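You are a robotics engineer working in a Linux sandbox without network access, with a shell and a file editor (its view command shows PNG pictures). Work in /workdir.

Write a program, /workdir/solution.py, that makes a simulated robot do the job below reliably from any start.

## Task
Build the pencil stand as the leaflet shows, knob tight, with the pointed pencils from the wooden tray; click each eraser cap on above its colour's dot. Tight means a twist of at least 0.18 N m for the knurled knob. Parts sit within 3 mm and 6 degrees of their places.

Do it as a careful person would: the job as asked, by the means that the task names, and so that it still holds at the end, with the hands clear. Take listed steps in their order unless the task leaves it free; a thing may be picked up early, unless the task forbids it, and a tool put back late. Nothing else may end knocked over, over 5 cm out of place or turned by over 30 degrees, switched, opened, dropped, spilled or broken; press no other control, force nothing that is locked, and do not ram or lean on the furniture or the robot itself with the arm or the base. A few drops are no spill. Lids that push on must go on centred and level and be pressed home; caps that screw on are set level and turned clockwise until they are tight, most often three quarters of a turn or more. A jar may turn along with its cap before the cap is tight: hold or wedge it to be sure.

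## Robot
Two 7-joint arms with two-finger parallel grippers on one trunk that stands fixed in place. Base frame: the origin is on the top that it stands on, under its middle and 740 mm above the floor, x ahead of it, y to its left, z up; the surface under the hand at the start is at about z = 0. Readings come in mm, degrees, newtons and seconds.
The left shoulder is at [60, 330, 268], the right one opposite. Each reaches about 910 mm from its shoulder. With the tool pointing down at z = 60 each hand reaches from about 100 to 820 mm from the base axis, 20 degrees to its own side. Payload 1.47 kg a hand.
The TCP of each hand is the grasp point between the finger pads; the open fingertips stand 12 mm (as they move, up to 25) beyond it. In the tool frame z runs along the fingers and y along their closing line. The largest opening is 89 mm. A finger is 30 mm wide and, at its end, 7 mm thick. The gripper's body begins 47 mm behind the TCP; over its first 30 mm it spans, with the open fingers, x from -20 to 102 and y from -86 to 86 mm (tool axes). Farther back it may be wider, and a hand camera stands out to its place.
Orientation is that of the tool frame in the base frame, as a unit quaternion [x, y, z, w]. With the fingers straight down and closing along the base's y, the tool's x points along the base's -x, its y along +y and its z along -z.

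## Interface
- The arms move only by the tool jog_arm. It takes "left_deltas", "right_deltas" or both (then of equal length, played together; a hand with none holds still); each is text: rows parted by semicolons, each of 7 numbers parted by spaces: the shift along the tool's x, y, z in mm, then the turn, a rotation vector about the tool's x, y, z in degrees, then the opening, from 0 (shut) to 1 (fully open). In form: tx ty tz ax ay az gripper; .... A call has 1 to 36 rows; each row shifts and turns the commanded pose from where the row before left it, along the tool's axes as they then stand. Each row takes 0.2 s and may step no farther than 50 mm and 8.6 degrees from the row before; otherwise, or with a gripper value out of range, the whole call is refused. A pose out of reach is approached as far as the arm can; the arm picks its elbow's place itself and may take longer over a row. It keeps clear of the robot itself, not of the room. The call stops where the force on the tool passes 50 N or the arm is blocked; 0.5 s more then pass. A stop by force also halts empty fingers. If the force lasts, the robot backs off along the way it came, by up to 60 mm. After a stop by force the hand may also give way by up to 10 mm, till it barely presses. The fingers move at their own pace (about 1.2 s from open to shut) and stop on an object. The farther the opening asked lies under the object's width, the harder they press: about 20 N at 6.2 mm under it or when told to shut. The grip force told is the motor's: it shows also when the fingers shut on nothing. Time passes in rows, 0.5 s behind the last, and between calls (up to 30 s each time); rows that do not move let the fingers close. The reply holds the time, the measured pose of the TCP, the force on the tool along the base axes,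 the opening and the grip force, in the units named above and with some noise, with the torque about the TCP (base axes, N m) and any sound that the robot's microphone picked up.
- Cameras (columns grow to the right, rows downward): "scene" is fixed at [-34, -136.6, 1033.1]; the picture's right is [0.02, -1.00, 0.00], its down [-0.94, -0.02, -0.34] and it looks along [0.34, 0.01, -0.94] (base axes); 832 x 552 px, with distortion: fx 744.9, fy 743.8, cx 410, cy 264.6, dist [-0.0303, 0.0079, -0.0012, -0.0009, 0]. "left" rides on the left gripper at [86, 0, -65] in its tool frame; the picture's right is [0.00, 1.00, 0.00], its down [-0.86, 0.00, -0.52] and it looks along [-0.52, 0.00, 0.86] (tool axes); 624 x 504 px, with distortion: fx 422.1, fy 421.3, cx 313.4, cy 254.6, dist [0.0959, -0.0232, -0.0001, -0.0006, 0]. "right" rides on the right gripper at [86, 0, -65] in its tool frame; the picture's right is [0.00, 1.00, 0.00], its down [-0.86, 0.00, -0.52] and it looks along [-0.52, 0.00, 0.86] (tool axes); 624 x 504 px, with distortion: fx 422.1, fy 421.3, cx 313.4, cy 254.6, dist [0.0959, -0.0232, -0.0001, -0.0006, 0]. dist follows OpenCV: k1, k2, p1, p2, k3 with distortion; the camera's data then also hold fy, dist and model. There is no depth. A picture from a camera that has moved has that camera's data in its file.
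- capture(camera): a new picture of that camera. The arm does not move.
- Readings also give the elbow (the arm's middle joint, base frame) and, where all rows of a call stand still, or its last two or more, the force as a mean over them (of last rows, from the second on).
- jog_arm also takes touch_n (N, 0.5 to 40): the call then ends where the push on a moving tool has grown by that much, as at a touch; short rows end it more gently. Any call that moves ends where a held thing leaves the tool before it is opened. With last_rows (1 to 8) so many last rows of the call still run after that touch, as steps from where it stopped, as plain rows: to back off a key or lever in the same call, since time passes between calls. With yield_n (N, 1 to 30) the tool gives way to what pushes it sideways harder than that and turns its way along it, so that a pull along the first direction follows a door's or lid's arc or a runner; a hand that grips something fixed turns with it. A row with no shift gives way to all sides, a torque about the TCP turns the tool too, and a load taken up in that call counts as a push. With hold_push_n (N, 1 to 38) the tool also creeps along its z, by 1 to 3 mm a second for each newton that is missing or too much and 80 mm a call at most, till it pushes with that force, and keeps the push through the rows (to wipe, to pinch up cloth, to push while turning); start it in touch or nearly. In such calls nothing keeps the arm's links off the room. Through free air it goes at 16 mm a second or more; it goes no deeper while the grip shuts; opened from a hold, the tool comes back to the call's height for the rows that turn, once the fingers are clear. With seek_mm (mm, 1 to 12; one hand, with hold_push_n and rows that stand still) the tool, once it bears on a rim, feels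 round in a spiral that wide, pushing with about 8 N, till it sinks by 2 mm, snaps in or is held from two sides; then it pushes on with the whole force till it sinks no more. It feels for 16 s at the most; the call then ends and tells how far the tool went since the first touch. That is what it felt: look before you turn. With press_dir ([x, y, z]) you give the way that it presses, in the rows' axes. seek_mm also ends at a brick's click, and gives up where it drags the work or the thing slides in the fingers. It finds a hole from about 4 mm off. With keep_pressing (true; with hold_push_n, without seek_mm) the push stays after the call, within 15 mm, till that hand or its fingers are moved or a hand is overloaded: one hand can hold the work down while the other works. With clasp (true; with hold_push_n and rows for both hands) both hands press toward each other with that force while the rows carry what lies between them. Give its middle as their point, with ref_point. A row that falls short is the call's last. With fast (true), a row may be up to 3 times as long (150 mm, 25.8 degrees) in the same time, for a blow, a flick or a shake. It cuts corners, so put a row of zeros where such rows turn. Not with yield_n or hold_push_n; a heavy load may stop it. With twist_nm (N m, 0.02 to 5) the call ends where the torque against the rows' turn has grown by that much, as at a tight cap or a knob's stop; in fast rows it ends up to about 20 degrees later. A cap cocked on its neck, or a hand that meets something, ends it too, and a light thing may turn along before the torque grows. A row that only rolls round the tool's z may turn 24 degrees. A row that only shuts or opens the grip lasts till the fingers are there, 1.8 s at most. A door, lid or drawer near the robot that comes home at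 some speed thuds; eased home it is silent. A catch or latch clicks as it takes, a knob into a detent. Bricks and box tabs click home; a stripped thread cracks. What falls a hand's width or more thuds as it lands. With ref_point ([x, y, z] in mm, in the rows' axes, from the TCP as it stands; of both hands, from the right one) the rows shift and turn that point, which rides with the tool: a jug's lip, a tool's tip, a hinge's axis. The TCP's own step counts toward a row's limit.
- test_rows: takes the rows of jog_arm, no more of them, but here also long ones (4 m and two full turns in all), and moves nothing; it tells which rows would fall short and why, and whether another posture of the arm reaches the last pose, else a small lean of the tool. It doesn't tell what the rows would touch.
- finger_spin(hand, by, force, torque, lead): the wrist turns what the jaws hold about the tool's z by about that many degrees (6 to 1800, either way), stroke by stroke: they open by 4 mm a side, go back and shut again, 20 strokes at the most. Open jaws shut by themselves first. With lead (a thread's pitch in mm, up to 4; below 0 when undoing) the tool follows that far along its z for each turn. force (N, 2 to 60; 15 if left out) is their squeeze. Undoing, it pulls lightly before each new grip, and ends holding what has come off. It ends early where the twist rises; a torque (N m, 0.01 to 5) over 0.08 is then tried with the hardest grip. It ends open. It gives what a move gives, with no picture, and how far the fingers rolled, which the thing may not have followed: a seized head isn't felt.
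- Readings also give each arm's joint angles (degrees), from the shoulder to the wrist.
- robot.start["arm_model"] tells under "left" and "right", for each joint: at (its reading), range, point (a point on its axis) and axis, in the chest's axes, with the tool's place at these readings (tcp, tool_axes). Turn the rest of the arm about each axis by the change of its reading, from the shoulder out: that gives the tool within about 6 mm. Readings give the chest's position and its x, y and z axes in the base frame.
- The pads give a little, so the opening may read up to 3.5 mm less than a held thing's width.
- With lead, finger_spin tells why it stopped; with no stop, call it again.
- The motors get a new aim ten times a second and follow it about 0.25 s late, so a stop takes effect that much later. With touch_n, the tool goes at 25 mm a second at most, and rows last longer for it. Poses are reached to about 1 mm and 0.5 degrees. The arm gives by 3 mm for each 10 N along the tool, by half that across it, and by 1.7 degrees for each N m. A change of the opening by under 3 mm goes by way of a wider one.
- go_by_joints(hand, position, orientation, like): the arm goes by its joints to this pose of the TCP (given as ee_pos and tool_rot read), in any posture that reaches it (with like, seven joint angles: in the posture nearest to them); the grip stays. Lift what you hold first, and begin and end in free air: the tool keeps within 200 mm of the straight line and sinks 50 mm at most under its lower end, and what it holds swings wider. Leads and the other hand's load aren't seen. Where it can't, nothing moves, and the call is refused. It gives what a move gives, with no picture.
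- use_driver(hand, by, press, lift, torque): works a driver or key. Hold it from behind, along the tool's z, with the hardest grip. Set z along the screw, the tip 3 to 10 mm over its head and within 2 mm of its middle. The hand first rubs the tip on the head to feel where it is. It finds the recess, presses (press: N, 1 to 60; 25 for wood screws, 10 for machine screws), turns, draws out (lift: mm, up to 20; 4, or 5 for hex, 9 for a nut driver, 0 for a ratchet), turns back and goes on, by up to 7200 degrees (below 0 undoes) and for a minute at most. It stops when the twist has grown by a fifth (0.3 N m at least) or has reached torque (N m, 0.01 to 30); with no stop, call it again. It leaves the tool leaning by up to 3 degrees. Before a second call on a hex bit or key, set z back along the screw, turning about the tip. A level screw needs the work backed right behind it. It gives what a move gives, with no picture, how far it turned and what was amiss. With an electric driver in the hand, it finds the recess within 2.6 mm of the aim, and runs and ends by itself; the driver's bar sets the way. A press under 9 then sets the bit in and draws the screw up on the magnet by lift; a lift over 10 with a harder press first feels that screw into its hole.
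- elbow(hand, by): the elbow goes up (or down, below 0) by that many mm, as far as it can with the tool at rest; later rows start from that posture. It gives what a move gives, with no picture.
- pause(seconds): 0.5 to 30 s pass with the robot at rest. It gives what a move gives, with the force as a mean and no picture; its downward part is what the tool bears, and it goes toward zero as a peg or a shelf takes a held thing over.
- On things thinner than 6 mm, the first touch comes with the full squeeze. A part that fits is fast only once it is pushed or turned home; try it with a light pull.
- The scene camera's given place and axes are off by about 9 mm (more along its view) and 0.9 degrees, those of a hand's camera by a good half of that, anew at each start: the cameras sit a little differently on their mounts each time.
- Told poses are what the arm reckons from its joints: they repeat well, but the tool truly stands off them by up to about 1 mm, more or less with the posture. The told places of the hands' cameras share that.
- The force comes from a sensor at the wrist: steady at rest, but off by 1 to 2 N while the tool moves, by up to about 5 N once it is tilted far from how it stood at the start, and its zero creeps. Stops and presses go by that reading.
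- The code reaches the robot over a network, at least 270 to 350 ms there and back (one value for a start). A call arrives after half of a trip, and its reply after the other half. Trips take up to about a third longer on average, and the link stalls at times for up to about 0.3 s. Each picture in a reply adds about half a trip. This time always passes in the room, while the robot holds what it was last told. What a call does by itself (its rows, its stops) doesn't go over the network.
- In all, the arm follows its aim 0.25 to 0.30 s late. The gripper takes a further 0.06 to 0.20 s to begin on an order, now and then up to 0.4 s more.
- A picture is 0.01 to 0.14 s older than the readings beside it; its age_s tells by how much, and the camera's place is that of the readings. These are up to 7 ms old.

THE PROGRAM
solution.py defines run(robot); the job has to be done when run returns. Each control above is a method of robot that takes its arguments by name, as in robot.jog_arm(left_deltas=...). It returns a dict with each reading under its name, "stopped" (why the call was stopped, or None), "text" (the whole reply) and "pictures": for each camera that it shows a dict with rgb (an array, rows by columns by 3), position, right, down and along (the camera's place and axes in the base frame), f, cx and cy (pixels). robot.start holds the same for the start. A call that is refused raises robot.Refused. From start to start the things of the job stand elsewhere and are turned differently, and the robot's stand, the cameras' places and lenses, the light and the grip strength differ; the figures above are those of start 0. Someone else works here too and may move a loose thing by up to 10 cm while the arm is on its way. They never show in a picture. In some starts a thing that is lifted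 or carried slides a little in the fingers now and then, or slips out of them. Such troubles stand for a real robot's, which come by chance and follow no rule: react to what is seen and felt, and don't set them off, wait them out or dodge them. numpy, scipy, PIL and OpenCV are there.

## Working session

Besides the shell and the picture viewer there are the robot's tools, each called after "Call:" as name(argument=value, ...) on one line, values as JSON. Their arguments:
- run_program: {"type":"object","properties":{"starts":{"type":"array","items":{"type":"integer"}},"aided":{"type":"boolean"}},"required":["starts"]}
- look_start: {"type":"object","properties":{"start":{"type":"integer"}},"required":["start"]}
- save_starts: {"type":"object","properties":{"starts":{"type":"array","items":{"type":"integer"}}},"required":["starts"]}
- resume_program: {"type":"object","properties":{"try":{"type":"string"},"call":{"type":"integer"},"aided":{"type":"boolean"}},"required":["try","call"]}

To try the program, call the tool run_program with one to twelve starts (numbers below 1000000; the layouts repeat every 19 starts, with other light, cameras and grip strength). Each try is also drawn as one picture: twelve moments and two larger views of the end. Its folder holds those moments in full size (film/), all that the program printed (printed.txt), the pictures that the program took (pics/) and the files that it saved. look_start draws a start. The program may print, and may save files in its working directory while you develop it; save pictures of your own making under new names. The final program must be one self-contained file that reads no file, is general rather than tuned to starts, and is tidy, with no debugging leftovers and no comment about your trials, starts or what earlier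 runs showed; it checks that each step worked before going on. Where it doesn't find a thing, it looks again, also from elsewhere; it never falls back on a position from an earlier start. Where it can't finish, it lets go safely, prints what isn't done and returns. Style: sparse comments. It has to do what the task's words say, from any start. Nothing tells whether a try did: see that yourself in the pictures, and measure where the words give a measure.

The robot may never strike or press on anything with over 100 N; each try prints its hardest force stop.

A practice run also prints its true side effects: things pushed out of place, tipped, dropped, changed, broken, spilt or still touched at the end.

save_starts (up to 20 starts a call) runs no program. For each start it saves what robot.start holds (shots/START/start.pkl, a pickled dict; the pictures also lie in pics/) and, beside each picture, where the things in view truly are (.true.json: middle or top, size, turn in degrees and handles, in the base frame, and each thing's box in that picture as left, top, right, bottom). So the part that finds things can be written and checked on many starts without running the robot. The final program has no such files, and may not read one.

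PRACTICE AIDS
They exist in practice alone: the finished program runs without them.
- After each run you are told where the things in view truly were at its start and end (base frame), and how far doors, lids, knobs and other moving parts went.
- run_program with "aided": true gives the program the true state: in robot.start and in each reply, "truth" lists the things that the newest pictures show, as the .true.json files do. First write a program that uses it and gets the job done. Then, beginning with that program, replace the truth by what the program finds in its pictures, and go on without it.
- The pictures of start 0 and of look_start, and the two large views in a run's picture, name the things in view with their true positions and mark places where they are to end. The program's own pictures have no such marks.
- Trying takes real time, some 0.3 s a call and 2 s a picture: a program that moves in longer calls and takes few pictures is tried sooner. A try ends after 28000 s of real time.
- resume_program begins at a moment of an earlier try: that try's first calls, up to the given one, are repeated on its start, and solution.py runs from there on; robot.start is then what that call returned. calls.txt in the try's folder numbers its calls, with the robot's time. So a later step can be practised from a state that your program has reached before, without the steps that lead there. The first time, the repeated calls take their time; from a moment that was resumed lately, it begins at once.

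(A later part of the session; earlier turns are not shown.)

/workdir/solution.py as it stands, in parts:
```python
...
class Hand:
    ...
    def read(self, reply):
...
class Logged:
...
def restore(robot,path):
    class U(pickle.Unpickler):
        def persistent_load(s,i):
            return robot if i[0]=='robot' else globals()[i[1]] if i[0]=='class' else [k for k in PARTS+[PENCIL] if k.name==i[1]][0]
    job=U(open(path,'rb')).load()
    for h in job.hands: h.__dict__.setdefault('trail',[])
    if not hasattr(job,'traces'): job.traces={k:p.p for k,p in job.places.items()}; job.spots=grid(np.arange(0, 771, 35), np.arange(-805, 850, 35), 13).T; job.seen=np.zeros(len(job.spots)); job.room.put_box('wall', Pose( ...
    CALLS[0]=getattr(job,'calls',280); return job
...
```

Call:
run_program(starts=[19012,19002,19014,19001,19007,19009,19011,19016,19015,19017,19018,19003])

```text
start 19012: the program ran to its end; ended at 1280 s after 630 calls; force stops 0; side effects: none; picture: runs/048_start19012/film.png
truly, at the start (base frame, mm): socket disc middle [219.0, 372.0, 14.0], turned 177.0 degrees; brass spacer middle [652.0, 489.0, 13.0], turned 152.0 degrees; guide disc middle [285.0, 510.0, 13.0], turned -90.0 degrees; top collar middle [441.0, 232.0, 10.0], turned 16.0 degrees; pointed pencil middle [289.0, 34.0, 35.0], turned 153.0 degrees; pointed pencil middle [276.0, 5.0, 35.0], turned -27.0 degrees; pointed pencil middle [247.0, -52.0, 35.0], turned 153.0 degrees; pointed pencil middle [231.0, -80.0, 35.0], turned 153.0 degrees; pointed pencil middle [204.0, -138.0, 34.0], turned -27.0 degrees; pointed pencil middle [187.0, -165.0, 35.0], turned 153.0 degrees; knurled knob middle [483.0, 163.0, 13.0], turned 124.0 degrees; small sign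 middle [116.0, 509.0, 20.0], turned -152.0 degrees; eraser cap middle [422.0, 418.0, 13.0], turned -118.0 degrees; eraser cap middle [509.0, 590.0, 13.0], turned -162.0 degrees; eraser cap middle [348.0, 328.0, 13.0], turned -164.0 degrees; eraser cap middle [168.0, 481.0, 13.0], turned 37.0 degrees
truly, at the end (base frame, mm): socket disc middle [320.0, 205.0, 28.0], turned 150.0 degrees; guide disc middle [320.0, 205.0, 81.0], turned -150.0 degrees; top collar middle [320.0, 205.0, 104.0], turned 5.0 degrees; pointed pencil middle [322.0, 161.0, 113.0], turned 74.0 degrees; pointed pencil middle [319.0, 248.0, 113.0], turned -121.0 degrees; pointed pencil middle [283.0, 181.0, 113.0], turned 59.0 degrees; pointed pencil middle [360.0, 226.0, 113.0], turned 164.0 degrees; pointed pencil middle [360.0, 182.0, 113.0], turned 149.0 degrees; pointed pencil middle [282.0, 228.0, 113.0], turned 119.0 degrees; knurled knob middle [320.0, 205.0, 126.0], turned 94.0 degrees; small sign middle [320.0, 205.0, 150.0], turned 90.0 degrees; eraser cap middle [323.0, 161.0, 210.0], turned -90.0 degrees; eraser cap middle [362.0, 181.0, 210.0], turned 91.0 degrees; eraser cap middle [362.0, 225.0, 210.0], turned 91.0 degrees; eraser cap middle [318.0, 247.0, 210.0], turned -90.0 degrees; eraser cap middle [281.0, 230.0, 210.0], turned -90.0 degrees
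undone []

start 19002: the program ran to its end; ended at 1420 s after 725 calls; force stops 0; side effects: none; picture: runs/048_start19002/film.png
truly, at the start (base frame, mm): socket disc middle [285.0, 270.0, 14.0], turned -90.0 degrees; brass spacer middle [454.0, -17.0, 13.0], turned -111.0 degrees; guide disc middle [324.0, 418.0, 13.0], turned -166.0 degrees; top collar middle [594.0, 411.0, 10.0], turned -92.0 degrees; pointed pencil middle [267.0, -32.0, 35.0], turned 169.0 degrees; pointed pencil middle [263.0, -64.0, 35.0], turned -11.0 degrees; pointed pencil middle [250.0, -127.0, 35.0], turned 169.0 degrees; pointed pencil middle [242.0, -158.0, 35.0], turned 169.0 degrees; pointed pencil middle [232.0, -221.0, 34.0], turned -11.0 degrees; pointed pencil middle [222.0, -251.0, 35.0], turned 169.0 degrees; knurled knob middle [397.0, -21.0, 13.0], turned 92.0 degrees; eraser cap middle [422.0, 168.0, 13.0], turned 79.0 degrees; eraser cap middle [507.0, 397.0, 13.0], turned -58.0 degrees; eraser cap middle [481.0, 167.0, 13.0], turned -174.0 degrees; eraser cap middle [101.0, 424.0, 13.0], turned 102.0 degrees; eraser cap middle [377.0, 279.0, 13.0], turned 106.0 degrees
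truly, at the end (base frame, mm): socket disc middle [320.0, 106.0, 28.0], turned -29.0 degrees; guide disc middle [320.0, 105.0, 81.0], turned 151.0 degrees; top collar middle [320.0, 105.0, 104.0], turned -152.0 degrees; pointed pencil middle [284.0, 82.0, 113.0], turned 104.0 degrees; pointed pencil middle [322.0, 60.0, 113.0], turned 79.0 degrees; pointed pencil middle [281.0, 125.0, 113.0], turned 128.0 degrees; pointed pencil middle [357.0, 83.0, 113.0], turned 166.0 degrees; pointed pencil middle [359.0, 127.0, 113.0], turned 163.0 degrees; pointed pencil middle [319.0, 148.0, 113.0], turned 12.0 degrees; knurled knob middle [320.0, 106.0, 126.0], turned 76.0 degrees; small sign middle [320.0, 106.0, 150.0], turned -89.0 degrees; eraser cap middle [324.0, 57.0, 210.0], turned 51.0 degrees; eraser cap middle [355.0, 81.0, 210.0], turned -88.0 degrees; eraser cap middle [361.0, 125.0, 210.0], turned -91.0 degrees; eraser cap middle [317.0, 145.0, 210.0], turned -91.0 degrees; eraser cap middle [279.0, 122.0, 210.0], turned 114.0 degrees
Trouble: no hand can take the pink cap.
Trouble: no hand can take the pink cap.
undone ['pink cap']

start 19014: the program ran to its end; ended at 1208 s after 614 calls; force stops 0; side effects: none; picture: runs/048_start19014/film.png
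truly, at the start (base frame, mm): socket disc middle [330.0, 459.0, 14.0], turned -97.0 degrees; brass spacer middle [387.0, 575.0, 13.0], turned -91.0 degrees; guide disc middle [282.0, 607.0, 13.0], turned -87.0 degrees; top collar middle [444.0, 368.0, 10.0], turned 40.0 degrees; pointed pencil middle [202.0, 142.0, 35.0], turned -176.0 degrees; pointed pencil middle [206.0, 111.0, 35.0], turned 4.0 degrees; pointed pencil middle [210.0, 47.0, 35.0], turned -176.0 degrees; pointed pencil middle [211.0, 15.0, 35.0], turned -176.0 degrees; pointed pencil middle [217.0, -49.0, 34.0], turned 4.0 degrees; pointed pencil middle [215.0, -81.0, 35.0], turned -176.0 degrees; knurled knob middle [465.0, 742.0, 13.0], turned -110.0 degrees; small sign middle [588.0, 611.0, 20.0], turned 24.0 degrees; eraser cap middle [164.0, 503.0, 13.0], turned -49.0 degrees; eraser cap middle [428.0, 500.0, 13.0], turned -99.0 degrees; eraser cap middle [388.0, 631.0, 13.0], turned 19.0 degrees; eraser cap middle [534.0, 486.0, 13.0], turned -159.0 degrees
truly, at the end (base frame, mm): socket disc middle [320.0, 305.0, 28.0], turned -90.0 degrees; guide disc middle [320.0, 305.0, 81.0], turned -150.0 degrees; top collar middle [320.0, 305.0, 104.0], turned 14.0 degrees; pointed pencil middle [320.0, 260.0, 113.0], turned 73.0 degrees; pointed pencil middle [283.0, 284.0, 113.0], turned 75.0 degrees; pointed pencil middle [360.0, 283.0, 113.0], turned 88.0 degrees; pointed pencil middle [281.0, 328.0, 113.0], turned 89.0 degrees; pointed pencil middle [321.0, 348.0, 113.0], turned -180.0 degrees; pointed pencil middle [359.0, 326.0, 113.0], turned 179.0 degrees; knurled knob middle [320.0, 305.0, 126.0], turned -174.0 degrees; small sign middle [320.0, 305.0, 150.0], turned -90.0 degrees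; eraser cap middle [319.0, 259.0, 210.0], turned -65.0 degrees; eraser cap middle [363.0, 282.0, 210.0], turned -89.0 degrees; eraser cap middle [360.0, 326.0, 210.0], turned -89.0 degrees; eraser cap middle [321.0, 347.0, 210.0], turned 91.0 degrees; eraser cap middle [280.0, 328.0, 210.0], turned 92.0 degrees
undone []

start 19001: the program ran to its end; ended at 1552 s after 782 calls; force stops 0; side effects: none; picture: runs/048_start19001/film.png
truly, at the start (base frame, mm): socket disc middle [199.0, -188.0, 14.0], turned -85.0 degrees; brass spacer middle [268.0, -38.0, 13.0], turned 79.0 degrees; guide disc middle [39.0, -147.0, 13.0], turned 23.0 degrees; top collar middle [429.0, -321.0, 10.0], turned 108.0 degrees; pointed pencil middle [288.0, -534.0, 35.0], turned 160.0 degrees; pointed pencil middle [280.0, -565.0, 35.0], turned -20.0 degrees; pointed pencil middle [258.0, -625.0, 35.0], turned 160.0 degrees; pointed pencil middle [246.0, -655.0, 35.0], turned 160.0 degrees; pointed pencil middle [227.0, -716.0, 34.0], turned -20.0 degrees; pointed pencil middle [212.0, -745.0, 35.0], turned 160.0 degrees; knurled knob middle [364.0, 62.0, 13.0], turned 65.0 degrees; small sign middle [320.0, -44.0, 20.0], turned 57.0 degrees; eraser cap middle [543.0, -145.0, 13.0], turned -70.0 degrees; eraser cap middle [552.0, -91.0, 13.0], turned 89.0 degrees; eraser cap middle [384.0, -242.0, 13.0], turned 93.0 degrees; eraser cap middle [483.0, 64.0, 13.0], turned 98.0 degrees
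truly, at the end (base frame, mm): socket disc middle [270.0, -345.0, 28.0], turned -30.0 degrees; guide disc middle [270.0, -345.0, 81.0], turned -30.0 degrees; top collar middle [269.0, -345.0, 104.0], turned 108.0 degrees; pointed pencil middle [233.0, -325.0, 113.0], turned -75.0 degrees; pointed pencil middle [308.0, -324.0, 113.0], turned -90.0 degrees; pointed pencil middle [310.0, -368.0, 113.0], turned 90.0 degrees; pointed pencil middle [271.0, -388.0, 113.0], turned 75.0 degrees; pointed pencil middle [269.0, -302.0, 113.0], turned -122.0 degrees; pointed pencil middle [232.0, -369.0, 113.0], turned -119.0 degrees; knurled knob middle [270.0, -345.0, 126.0], turned -2.0 degrees; small sign middle [270.0, -345.0, 150.0], turned -90.0 degrees; eraser cap middle [543.0, -145.0, 13.0], turned -70.0 degrees; eraser cap middle [311.0, -369.0, 210.0], turned 90.0 degrees; eraser cap middle [309.0, -326.0, 210.0], turned 90.0 degrees; eraser cap middle [267.0, -304.0, 210.0], turned 90.0 degrees; eraser cap middle [233.0, -326.0, 210.0], turned 90.0 degrees
Trouble: no hand can take the red cap.
Trouble: no hand can take the red cap.
undone ['red cap']

start 19007: the program ran to its end; ended at 1383 s after 676 calls; force stops 0; side effects: none; picture: runs/048_start19007/film.png
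truly, at the start (base frame, mm): socket disc middle [123.0, -194.0, 14.0], turned 87.0 degrees; brass spacer middle [408.0, -491.0, 13.0], turned -102.0 degrees; guide disc middle [286.0, 0.0, 13.0], turned 6.0 degrees; top collar middle [202.0, -344.0, 10.0], turned 104.0 degrees; pointed pencil middle [177.0, -449.0, 35.0], turned -166.0 degrees; pointed pencil middle [187.0, -480.0, 35.0], turned 14.0 degrees; pointed pencil middle [202.0, -542.0, 35.0], turned -166.0 degrees; pointed pencil middle [208.0, -573.0, 35.0], turned -166.0 degrees; pointed pencil middle [226.0, -635.0, 34.0], turned 14.0 degrees; pointed pencil middle [229.0, -667.0, 35.0], turned -166.0 degrees; knurled knob middle [396.0, 52.0, 13.0], turned 33.0 degrees; small sign middle [473.0, 146.0, 20.0], turned 148.0 degrees; eraser cap middle [504.0, -408.0, 13.0], turned -84.0 degrees; eraser cap middle [332.0, -186.0, 13.0], turned -162.0 degrees; eraser cap middle [261.0, -144.0, 13.0], turned 177.0 degrees; eraser cap middle [406.0, -85.0, 13.0], turned -60.0 degrees
truly, at the end (base frame, mm): socket disc middle [320.0, -295.0, 28.0], turned 30.0 degrees; brass spacer middle [320.0, -296.0, 55.0], turned -71.0 degrees; guide disc middle [320.0, -295.0, 81.0], turned -30.0 degrees; top collar middle [321.0, -295.0, 104.0], turned 29.0 degrees; pointed pencil middle [320.0, -250.0, 113.0], turned -75.0 degrees; pointed pencil middle [358.0, -272.0, 113.0], turned -91.0 degrees; pointed pencil middle [359.0, -319.0, 113.0], turned 104.0 degrees; pointed pencil middle [282.0, -275.0, 113.0], turned -75.0 degrees; pointed pencil middle [319.0, -338.0, 113.0], turned 134.0 degrees; pointed pencil middle [283.0, -317.0, 113.0], turned -150.0 degrees; knurled knob middle [320.0, -295.0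, 126.0], turned -34.0 degrees; small sign middle [320.0, -295.0, 150.0], turned -89.0 degrees; eraser cap middle [318.0, -337.0, 210.0], turned -91.0 degrees; eraser cap middle [360.0, -320.0, 210.0], turned 90.0 degrees; eraser cap middle [359.0, -271.0, 210.0], turned 91.0 degrees; eraser cap middle [320.0, -250.0, 210.0], turned 91.0 degrees
undone []

start 19009: the program ran to its end; ended at 1208 s after 602 calls; force stops 0; side effects: none; picture: runs/048_start19009/film.png
truly, at the start (base frame, mm): socket disc middle [292.0, 362.0, 14.0], turned -93.0 degrees; brass spacer middle [450.0, 249.0, 13.0], turned 111.0 degrees; guide disc middle [79.0, 503.0, 13.0], turned 34.0 degrees; top collar middle [442.0, 170.0, 10.0], turned -15.0 degrees; pointed pencil middle [289.0, 28.0, 35.0], turned 169.0 degrees; pointed pencil middle [285.0, -4.0, 35.0], turned -11.0 degrees; pointed pencil middle [272.0, -67.0, 35.0], turned 169.0 degrees; pointed pencil middle [265.0, -98.0, 35.0], turned 169.0 degrees; knurled knob middle [313.0, 469.0, 13.0], turned 46.0 degrees; small sign middle [566.0, 449.0, 20.0], turned 154.0 degrees; eraser cap middle [361.0, 513.0, 13.0], turned 126.0 degrees; eraser cap middle [415.0, 404.0, 13.0], turned 168.0 degrees; eraser cap middle [560.0, 504.0, 13.0], turned 103.0 degrees; eraser cap middle [454.0, 600.0, 13.0], turned 10.0 degrees; eraser cap middle [488.0, 159.0, 13.0], turned -99.0 degrees; eraser cap middle [179.0, 249.0, 13.0], turned 160.0 degrees
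truly, at the end (base frame, mm): socket disc middle [320.0, 205.0, 28.0], turned -90.0 degrees; guide disc middle [320.0, 205.0, 81.0], turned -90.0 degrees; pointed pencil middle [319.0, 162.0, 113.0], turned 120.0 degrees; pointed pencil middle [359.0, 182.0, 113.0], turned 150.0 degrees; pointed pencil middle [280.0, 184.0, 113.0], turned 150.0 degrees; pointed pencil middle [282.0, 226.0, 113.0], turned 104.0 degrees; knurled knob middle [320.0, 205.0, 126.0], turned -38.0 degrees; small sign middle [320.0, 205.0, 150.0], turned 90.0 degrees; eraser cap middle [317.0, 164.0, 210.0], turned 89.0 degrees; eraser cap middle [361.0, 182.0, 210.0], turned 91.0 degrees; eraser cap middle [283.0, 225.0, 210.0], turned 88.0 degrees; eraser cap middle [278.0, 186.0, 210.0], turned -90.0 degrees; knurled nut middle [150.0, -700.0, 143.0], turned -90.0 degrees; knurled nut middle [150.0, -780.0, 143.0], turned -90.0 degrees; sharpener top middle [150.0, -740.0, 130.0], turned -90.0 degrees; ring gear middle [150.0, -740.0, 113.0], turned -90.0 degrees
undone []

start 19011: the program ran to its end; ended at 1286 s after 643 calls; force stops 0; side effects: none; picture: runs/048_start19011/film.png
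truly, at the start (base frame, mm): socket disc middle [217.0, 369.0, 14.0], turned -9.0 degrees; brass spacer middle [466.0, 615.0, 13.0], turned 3.0 degrees; guide disc middle [62.0, 539.0, 13.0], turned -82.0 degrees; top collar middle [595.0, 447.0, 10.0], turned 132.0 degrees; pointed pencil middle [335.0, 46.0, 35.0], turned 170.0 degrees; pointed pencil middle [331.0, 14.0, 35.0], turned -10.0 degrees; pointed pencil middle [319.0, -49.0, 35.0], turned 170.0 degrees; pointed pencil middle [312.0, -80.0, 35.0], turned 170.0 degrees; pointed pencil middle [303.0, -143.0, 34.0], turned -10.0 degrees; pointed pencil middle [293.0, -174.0, 35.0], turned 170.0 degrees; knurled knob middle [551.0, 533.0, 13.0], turned 98.0 degrees; small sign middle [408.0, 172.0, 20.0], turned 170.0 degrees; eraser cap middle [490.0, 414.0, 13.0], turned 79.0 degrees; eraser cap middle [466.0, 548.0, 13.0], turned -173.0 degrees; eraser cap middle [307.0, 453.0, 13.0], turned 56.0 degrees; eraser cap middle [143.0, 215.0, 13.0], turned 131.0 degrees
truly, at the end (base frame, mm): guide disc middle [270.0, 205.0, 81.0], turned 150.0 degrees; top collar middle [270.0, 205.0, 104.0], turned -8.0 degrees; pointed pencil middle [271.0, 162.0, 113.0], turned 60.0 degrees; pointed pencil middle [270.0, 248.0, 113.0], turned 149.0 degrees; pointed pencil middle [310.0, 227.0, 113.0], turned 164.0 degrees; pointed pencil middle [233.0, 226.0, 113.0], turned 103.0 degrees; pointed pencil middle [232.0, 184.0, 113.0], turned 118.0 degrees; pointed pencil middle [310.0, 183.0, 113.0], turned 150.0 degrees; knurled knob middle [270.0, 205.0, 126.0], turned 17.0 degrees; small sign middle [270.0, 205.0, 150.0], turned -90.0 degrees; eraser cap middle [272.0, 163.0, 210.0], turned -89.0 degrees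; eraser cap middle [312.0, 182.0, 210.0], turned 92.0 degrees; eraser cap middle [312.0, 227.0, 210.0], turned 91.0 degrees; eraser cap middle [270.0, 247.0, 210.0], turned -94.0 degrees; eraser cap middle [233.0, 224.0, 210.0], turned -91.0 degrees; eraser cap middle [231.0, 185.0, 210.0], turned 93.0 degrees
undone []

start 19016: the program ran to its end; ended at 1209 s after 598 calls; force stops 0; side effects: none; picture: runs/048_start19016/film.png
truly, at the start (base frame, mm): socket disc middle [307.0, -42.0, 14.0], turned -90.0 degrees; brass spacer middle [414.0, -54.0, 13.0], turned 155.0 degrees; guide disc middle [179.0, 137.0, 13.0], turned -67.0 degrees; top collar middle [659.0, 58.0, 10.0], turned 155.0 degrees; pointed pencil middle [282.0, -362.0, 35.0], turned -171.0 degrees; pointed pencil middle [289.0, -394.0, 35.0], turned 9.0 degrees; pointed pencil middle [299.0, -457.0, 35.0], turned -171.0 degrees; pointed pencil middle [303.0, -489.0, 35.0], turned -171.0 degrees; pointed pencil middle [315.0, -551.0, 34.0], turned 9.0 degrees; pointed pencil middle [316.0, -584.0, 35.0], turned -171.0 degrees; knurled knob middle [461.0, 203.0, 13.0], turned -84.0 degrees; small sign middle [339.0, 128.0, 20.0], turned 71.0 degrees; eraser cap middle [551.0, 29.0, 13.0], turned 17.0 degrees; eraser cap middle [399.0, 79.0, 13.0], turned 35.0 degrees; eraser cap middle [513.0, -298.0, 13.0], turned 45.0 degrees; eraser cap middle [161.0, -179.0, 13.0], turned -145.0 degrees
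truly, at the end (base frame, mm): socket disc middle [320.0, -195.0, 28.0], turned -90.0 degrees; guide disc middle [320.0, -195.0, 81.0], turned -90.0 degrees; top collar middle [320.0, -195.0, 104.0], turned 49.0 degrees; pointed pencil middle [357.0, -219.0, 113.0], turned 120.0 degrees; pointed pencil middle [321.0, -152.0, 113.0], turned -74.0 degrees; pointed pencil middle [358.0, -175.0, 113.0], turned 136.0 degrees; pointed pencil middle [318.0, -239.0, 113.0], turned 120.0 degrees; pointed pencil middle [283.0, -173.0, 113.0], turned -60.0 degrees; pointed pencil middle [281.0, -218.0, 113.0], turned -150.0 degrees; knurled knob middle [320.0, -195.0, 126.0], turned -156.0 degrees; small sign middle [320.0, -195.0, 150.0], turned 90.0 degrees; eraser cap middle [316.0, -239.0, 210.0], turned -91.0 degrees; eraser cap middle [356.0, -220.0, 210.0], turned -91.0 degrees; eraser cap middle [357.0, -177.0, 210.0], turned 91.0 degrees; eraser cap middle [323.0, -153.0, 210.0], turned 91.0 degrees; eraser cap middle [285.0, -173.0, 210.0], turned -89.0 degrees
undone []

start 19015: the program ran to its end; ended at 1267 s after 617 calls; force stops 0; side effects: none; picture: runs/048_start19015/film.png
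truly, at the start (base frame, mm): socket disc middle [285.0, 270.0, 14.0], turned -90.0 degrees; brass spacer middle [93.0, 171.0, 13.0], turned 45.0 degrees; top collar middle [468.0, 502.0, 10.0], turned 107.0 degrees; pointed pencil middle [355.0, -53.0, 35.0], turned 159.0 degrees; pointed pencil middle [345.0, -83.0, 35.0], turned -21.0 degrees; pointed pencil middle [322.0, -143.0, 35.0], turned 159.0 degrees; pointed pencil middle [309.0, -172.0, 35.0], turned 159.0 degrees; pointed pencil middle [288.0, -233.0, 34.0], turned -21.0 degrees; pointed pencil middle [273.0, -261.0, 35.0], turned 159.0 degrees; knurled knob middle [380.0, 440.0, 13.0], turned -80.0 degrees; small sign middle [642.0, 427.0, 20.0], turned 100.0 degrees; eraser cap middle [457.0, 136.0, 13.0], turned 28.0 degrees; eraser cap middle [485.0, 173.0, 13.0], turned -60.0 degrees; eraser cap middle [212.0, 157.0, 13.0], turned -164.0 degrees; eraser cap middle [433.0, 241.0, 13.0], turned -95.0 degrees; eraser cap middle [425.0, 193.0, 13.0], turned 55.0 degrees
truly, at the end (base frame, mm): socket disc middle [320.0, 105.0, 28.0], turned -30.0 degrees; guide disc middle [320.0, 105.0, 81.0], turned -90.0 degrees; top collar middle [320.0, 104.0, 104.0], turned 31.0 degrees; pointed pencil middle [282.0, 84.0, 113.0], turned 75.0 degrees; pointed pencil middle [319.0, 62.0, 113.0], turned 89.0 degrees; pointed pencil middle [356.0, 127.0, 113.0], turned 103.0 degrees; pointed pencil middle [356.0, 83.0, 113.0], turned 90.0 degrees; pointed pencil middle [319.0, 150.0, 113.0], turned -121.0 degrees; pointed pencil middle [282.0, 126.0, 113.0], turned 89.0 degrees; knurled knob middle [320.0, 105.0, 126.0], turned -160.0 degrees; small sign middle [320.0, 105.0, 150.0], turned 90.0 degrees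; eraser cap middle [317.0, 64.0, 210.0], turned 93.0 degrees; eraser cap middle [355.0, 83.0, 210.0], turned 89.0 degrees; eraser cap middle [354.0, 128.0, 210.0], turned 89.0 degrees; eraser cap middle [319.0, 150.0, 210.0], turned -89.0 degrees; eraser cap middle [282.0, 124.0, 210.0], turned 88.0 degrees
undone []

start 19017: the program ran to its end; ended at 1375 s after 669 calls; force stops 0; side effects: none; picture: runs/048_start19017/film.png
truly, at the start (base frame, mm): socket disc middle [232.0, 107.0, 14.0], turned -90.0 degrees; brass spacer middle [364.0, 326.0, 13.0], turned 95.0 degrees; guide disc middle [101.0, 201.0, 13.0], turned -90.0 degrees; top collar middle [137.0, 63.0, 10.0], turned -168.0 degrees; pointed pencil middle [344.0, -177.0, 35.0], turned 177.0 degrees; pointed pencil middle [344.0, -209.0, 35.0], turned -3.0 degrees; pointed pencil middle [340.0, -273.0, 35.0], turned 177.0 degrees; pointed pencil middle [338.0, -304.0, 35.0], turned 177.0 degrees; pointed pencil middle [337.0, -368.0, 34.0], turned -3.0 degrees; pointed pencil middle [331.0, -400.0, 35.0], turned 177.0 degrees; knurled knob middle [336.0, 166.0, 13.0], turned -7.0 degrees; small sign middle [535.0, 197.0, 20.0], turned 77.0 degrees; eraser cap middle [20.0, 181.0, 13.0], turned 131.0 degrees; eraser cap middle [365.0, 232.0, 13.0], turned -38.0 degrees; eraser cap middle [424.0, -20.0, 13.0], turned 153.0 degrees; eraser cap middle [444.0, -69.0, 13.0], turned 144.0 degrees
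truly, at the end (base frame, mm): socket disc middle [270.0, -45.0, 28.0], turned -90.0 degrees; guide disc middle [270.0, -45.0, 81.0], turned -90.0 degrees; top collar middle [270.0, -45.0, 104.0], turned 154.0 degrees; pointed pencil middle [231.0, -22.0, 113.0], turned -31.0 degrees; pointed pencil middle [307.0, -67.0, 113.0], turned 179.0 degrees; pointed pencil middle [269.0, -1.0, 113.0], turned -136.0 degrees; pointed pencil middle [271.0, -90.0, 113.0], turned 134.0 degrees; pointed pencil middle [306.0, -23.0, 113.0], turned 165.0 degrees; pointed pencil middle [231.0, -67.0, 113.0], turned 15.0 degrees; knurled knob middle [270.0, -45.0, 126.0], turned -59.0 degrees; small sign middle [270.0, -45.0, 150.0], turned 90.0 degrees; eraser cap middle [273.0, -91.0, 210.0], turned -89.0 degrees; eraser cap middle [305.0, -67.0, 210.0], turned -90.0 degrees; eraser cap middle [304.0, -22.0, 210.0], turned -91.0 degrees; eraser cap middle [267.0, -2.0, 210.0], turned -111.0 degrees; eraser cap middle [230.0, -21.0, 210.0], turned 91.0 degrees
undone []

start 19018: the program ran to its end; ended at 1436 s after 684 calls; force stops 0; side effects: none; picture: runs/048_start19018/film.png
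truly, at the start (base frame, mm): socket disc middle [290.0, 159.0, 14.0], turned -3.0 degrees; brass spacer middle [535.0, 395.0, 13.0], turned 163.0 degrees; guide disc middle [281.0, 317.0, 13.0], turned -90.0 degrees; top collar middle [406.0, 208.0, 10.0], turned 20.0 degrees; pointed pencil middle [354.0, -188.0, 35.0], turned 171.0 degrees; pointed pencil middle [351.0, -220.0, 35.0], turned -9.0 degrees; pointed pencil middle [340.0, -283.0, 35.0], turned 171.0 degrees; pointed pencil middle [334.0, -314.0, 35.0], turned 171.0 degrees; pointed pencil middle [326.0, -378.0, 34.0], turned -9.0 degrees; pointed pencil middle [317.0, -409.0, 35.0], turned 171.0 degrees; knurled knob middle [413.0, 144.0, 13.0], turned -99.0 degrees; small sign middle [375.0, 364.0, 20.0], turned -2.0 degrees; eraser cap middle [444.0, 332.0, 13.0], turned -69.0 degrees; eraser cap middle [436.0, 17.0, 13.0], turned 171.0 degrees; eraser cap middle [561.0, 313.0, 13.0], turned 144.0 degrees; eraser cap middle [432.0, 90.0, 13.0], turned -47.0 degrees
truly, at the end (base frame, mm): socket disc middle [320.0, 5.0, 28.0], turned 30.0 degrees; brass spacer middle [320.0, 5.0, 55.0], turned 99.0 degrees; guide disc middle [320.0, 5.0, 81.0], turned -90.0 degrees; top collar middle [320.0, 5.0, 104.0], turned 20.0 degrees; pointed pencil middle [357.0, -16.0, 113.0], turned 163.0 degrees; pointed pencil middle [322.0, 49.0, 113.0], turned -1.0 degrees; pointed pencil middle [358.0, 28.0, 113.0], turned 179.0 degrees; pointed pencil middle [319.0, -39.0, 113.0], turned 119.0 degrees; pointed pencil middle [283.0, -18.0, 113.0], turned 14.0 degrees; pointed pencil middle [282.0, 26.0, 113.0], turned 105.0 degrees; knurled knob middle [320.0, 5.0, 126.0], turned -129.0 degrees; small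 sign middle [320.0, 5.0, 150.0], turned -90.0 degrees; eraser cap middle [317.0, -39.0, 210.0], turned 90.0 degrees; eraser cap middle [355.0, -15.0, 210.0], turned -95.0 degrees; eraser cap middle [357.0, 30.0, 210.0], turned 90.0 degrees; eraser cap middle [323.0, 48.0, 210.0], turned 90.0 degrees
undone []

start 19003: the program ran to its end; ended at 1310 s after 638 calls; force stops 0; side effects: none; picture: runs/048_start19003/film.png
truly, at the start (base frame, mm): socket disc middle [292.0, 375.0, 14.0], turned 177.0 degrees; brass spacer middle [284.0, 282.0, 13.0], turned 16.0 degrees; top collar middle [507.0, 497.0, 10.0], turned 122.0 degrees; pointed pencil middle [346.0, -29.0, 35.0], turned 164.0 degrees; pointed pencil middle [340.0, -60.0, 35.0], turned -16.0 degrees; pointed pencil middle [321.0, -121.0, 35.0], turned 164.0 degrees; pointed pencil middle [311.0, -152.0, 35.0], turned 164.0 degrees; pointed pencil middle [295.0, -214.0, 34.0], turned -16.0 degrees; pointed pencil middle [283.0, -243.0, 35.0], turned 164.0 degrees; knurled knob middle [583.0, 420.0, 13.0], turned 160.0 degrees; small sign middle [247.0, 520.0, 20.0], turned 103.0 degrees; eraser cap middle [315.0, 511.0, 13.0], turned 56.0 degrees; eraser cap middle [456.0, 325.0, 13.0], turned 49.0 degrees; eraser cap middle [384.0, 395.0, 13.0], turned -109.0 degrees; eraser cap middle [527.0, 453.0, 13.0], turned -83.0 degrees; eraser cap middle [452.0, 227.0, 13.0], turned -139.0 degrees
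truly, at the end (base frame, mm): socket disc middle [270.0, 155.0, 28.0], turned 150.0 degrees; brass spacer middle [271.0, 155.0, 55.0], turned 1.0 degrees; guide disc middle [270.0, 155.0, 81.0], turned -30.0 degrees; top collar middle [271.0, 155.0, 104.0], turned 106.0 degrees; pointed pencil middle [272.0, 111.0, 113.0], turned 63.0 degrees; pointed pencil middle [233.0, 132.0, 113.0], turned 118.0 degrees; pointed pencil middle [307.0, 134.0, 113.0], turned 133.0 degrees; pointed pencil middle [232.0, 176.0, 113.0], turned 104.0 degrees; pointed pencil middle [307.0, 178.0, 113.0], turned 148.0 degrees; pointed pencil middle [271.0, 200.0, 113.0], turned 165.0 degrees; knurled knob middle [270.0, 155.0, 126.0], turned 7.0 degrees; small sign middle [270.0, 155.0, 150.0], turned -90.0 degrees; eraser cap middle [273.0, 111.0, 210.0], turned 65.0 degrees; eraser cap middle [307.0, 136.0, 210.0], turned -92.0 degrees; eraser cap middle [304.0, 179.0, 210.0], turned -92.0 degrees; eraser cap middle [272.0, 201.0, 210.0], turned -88.0 degrees
undone []
```

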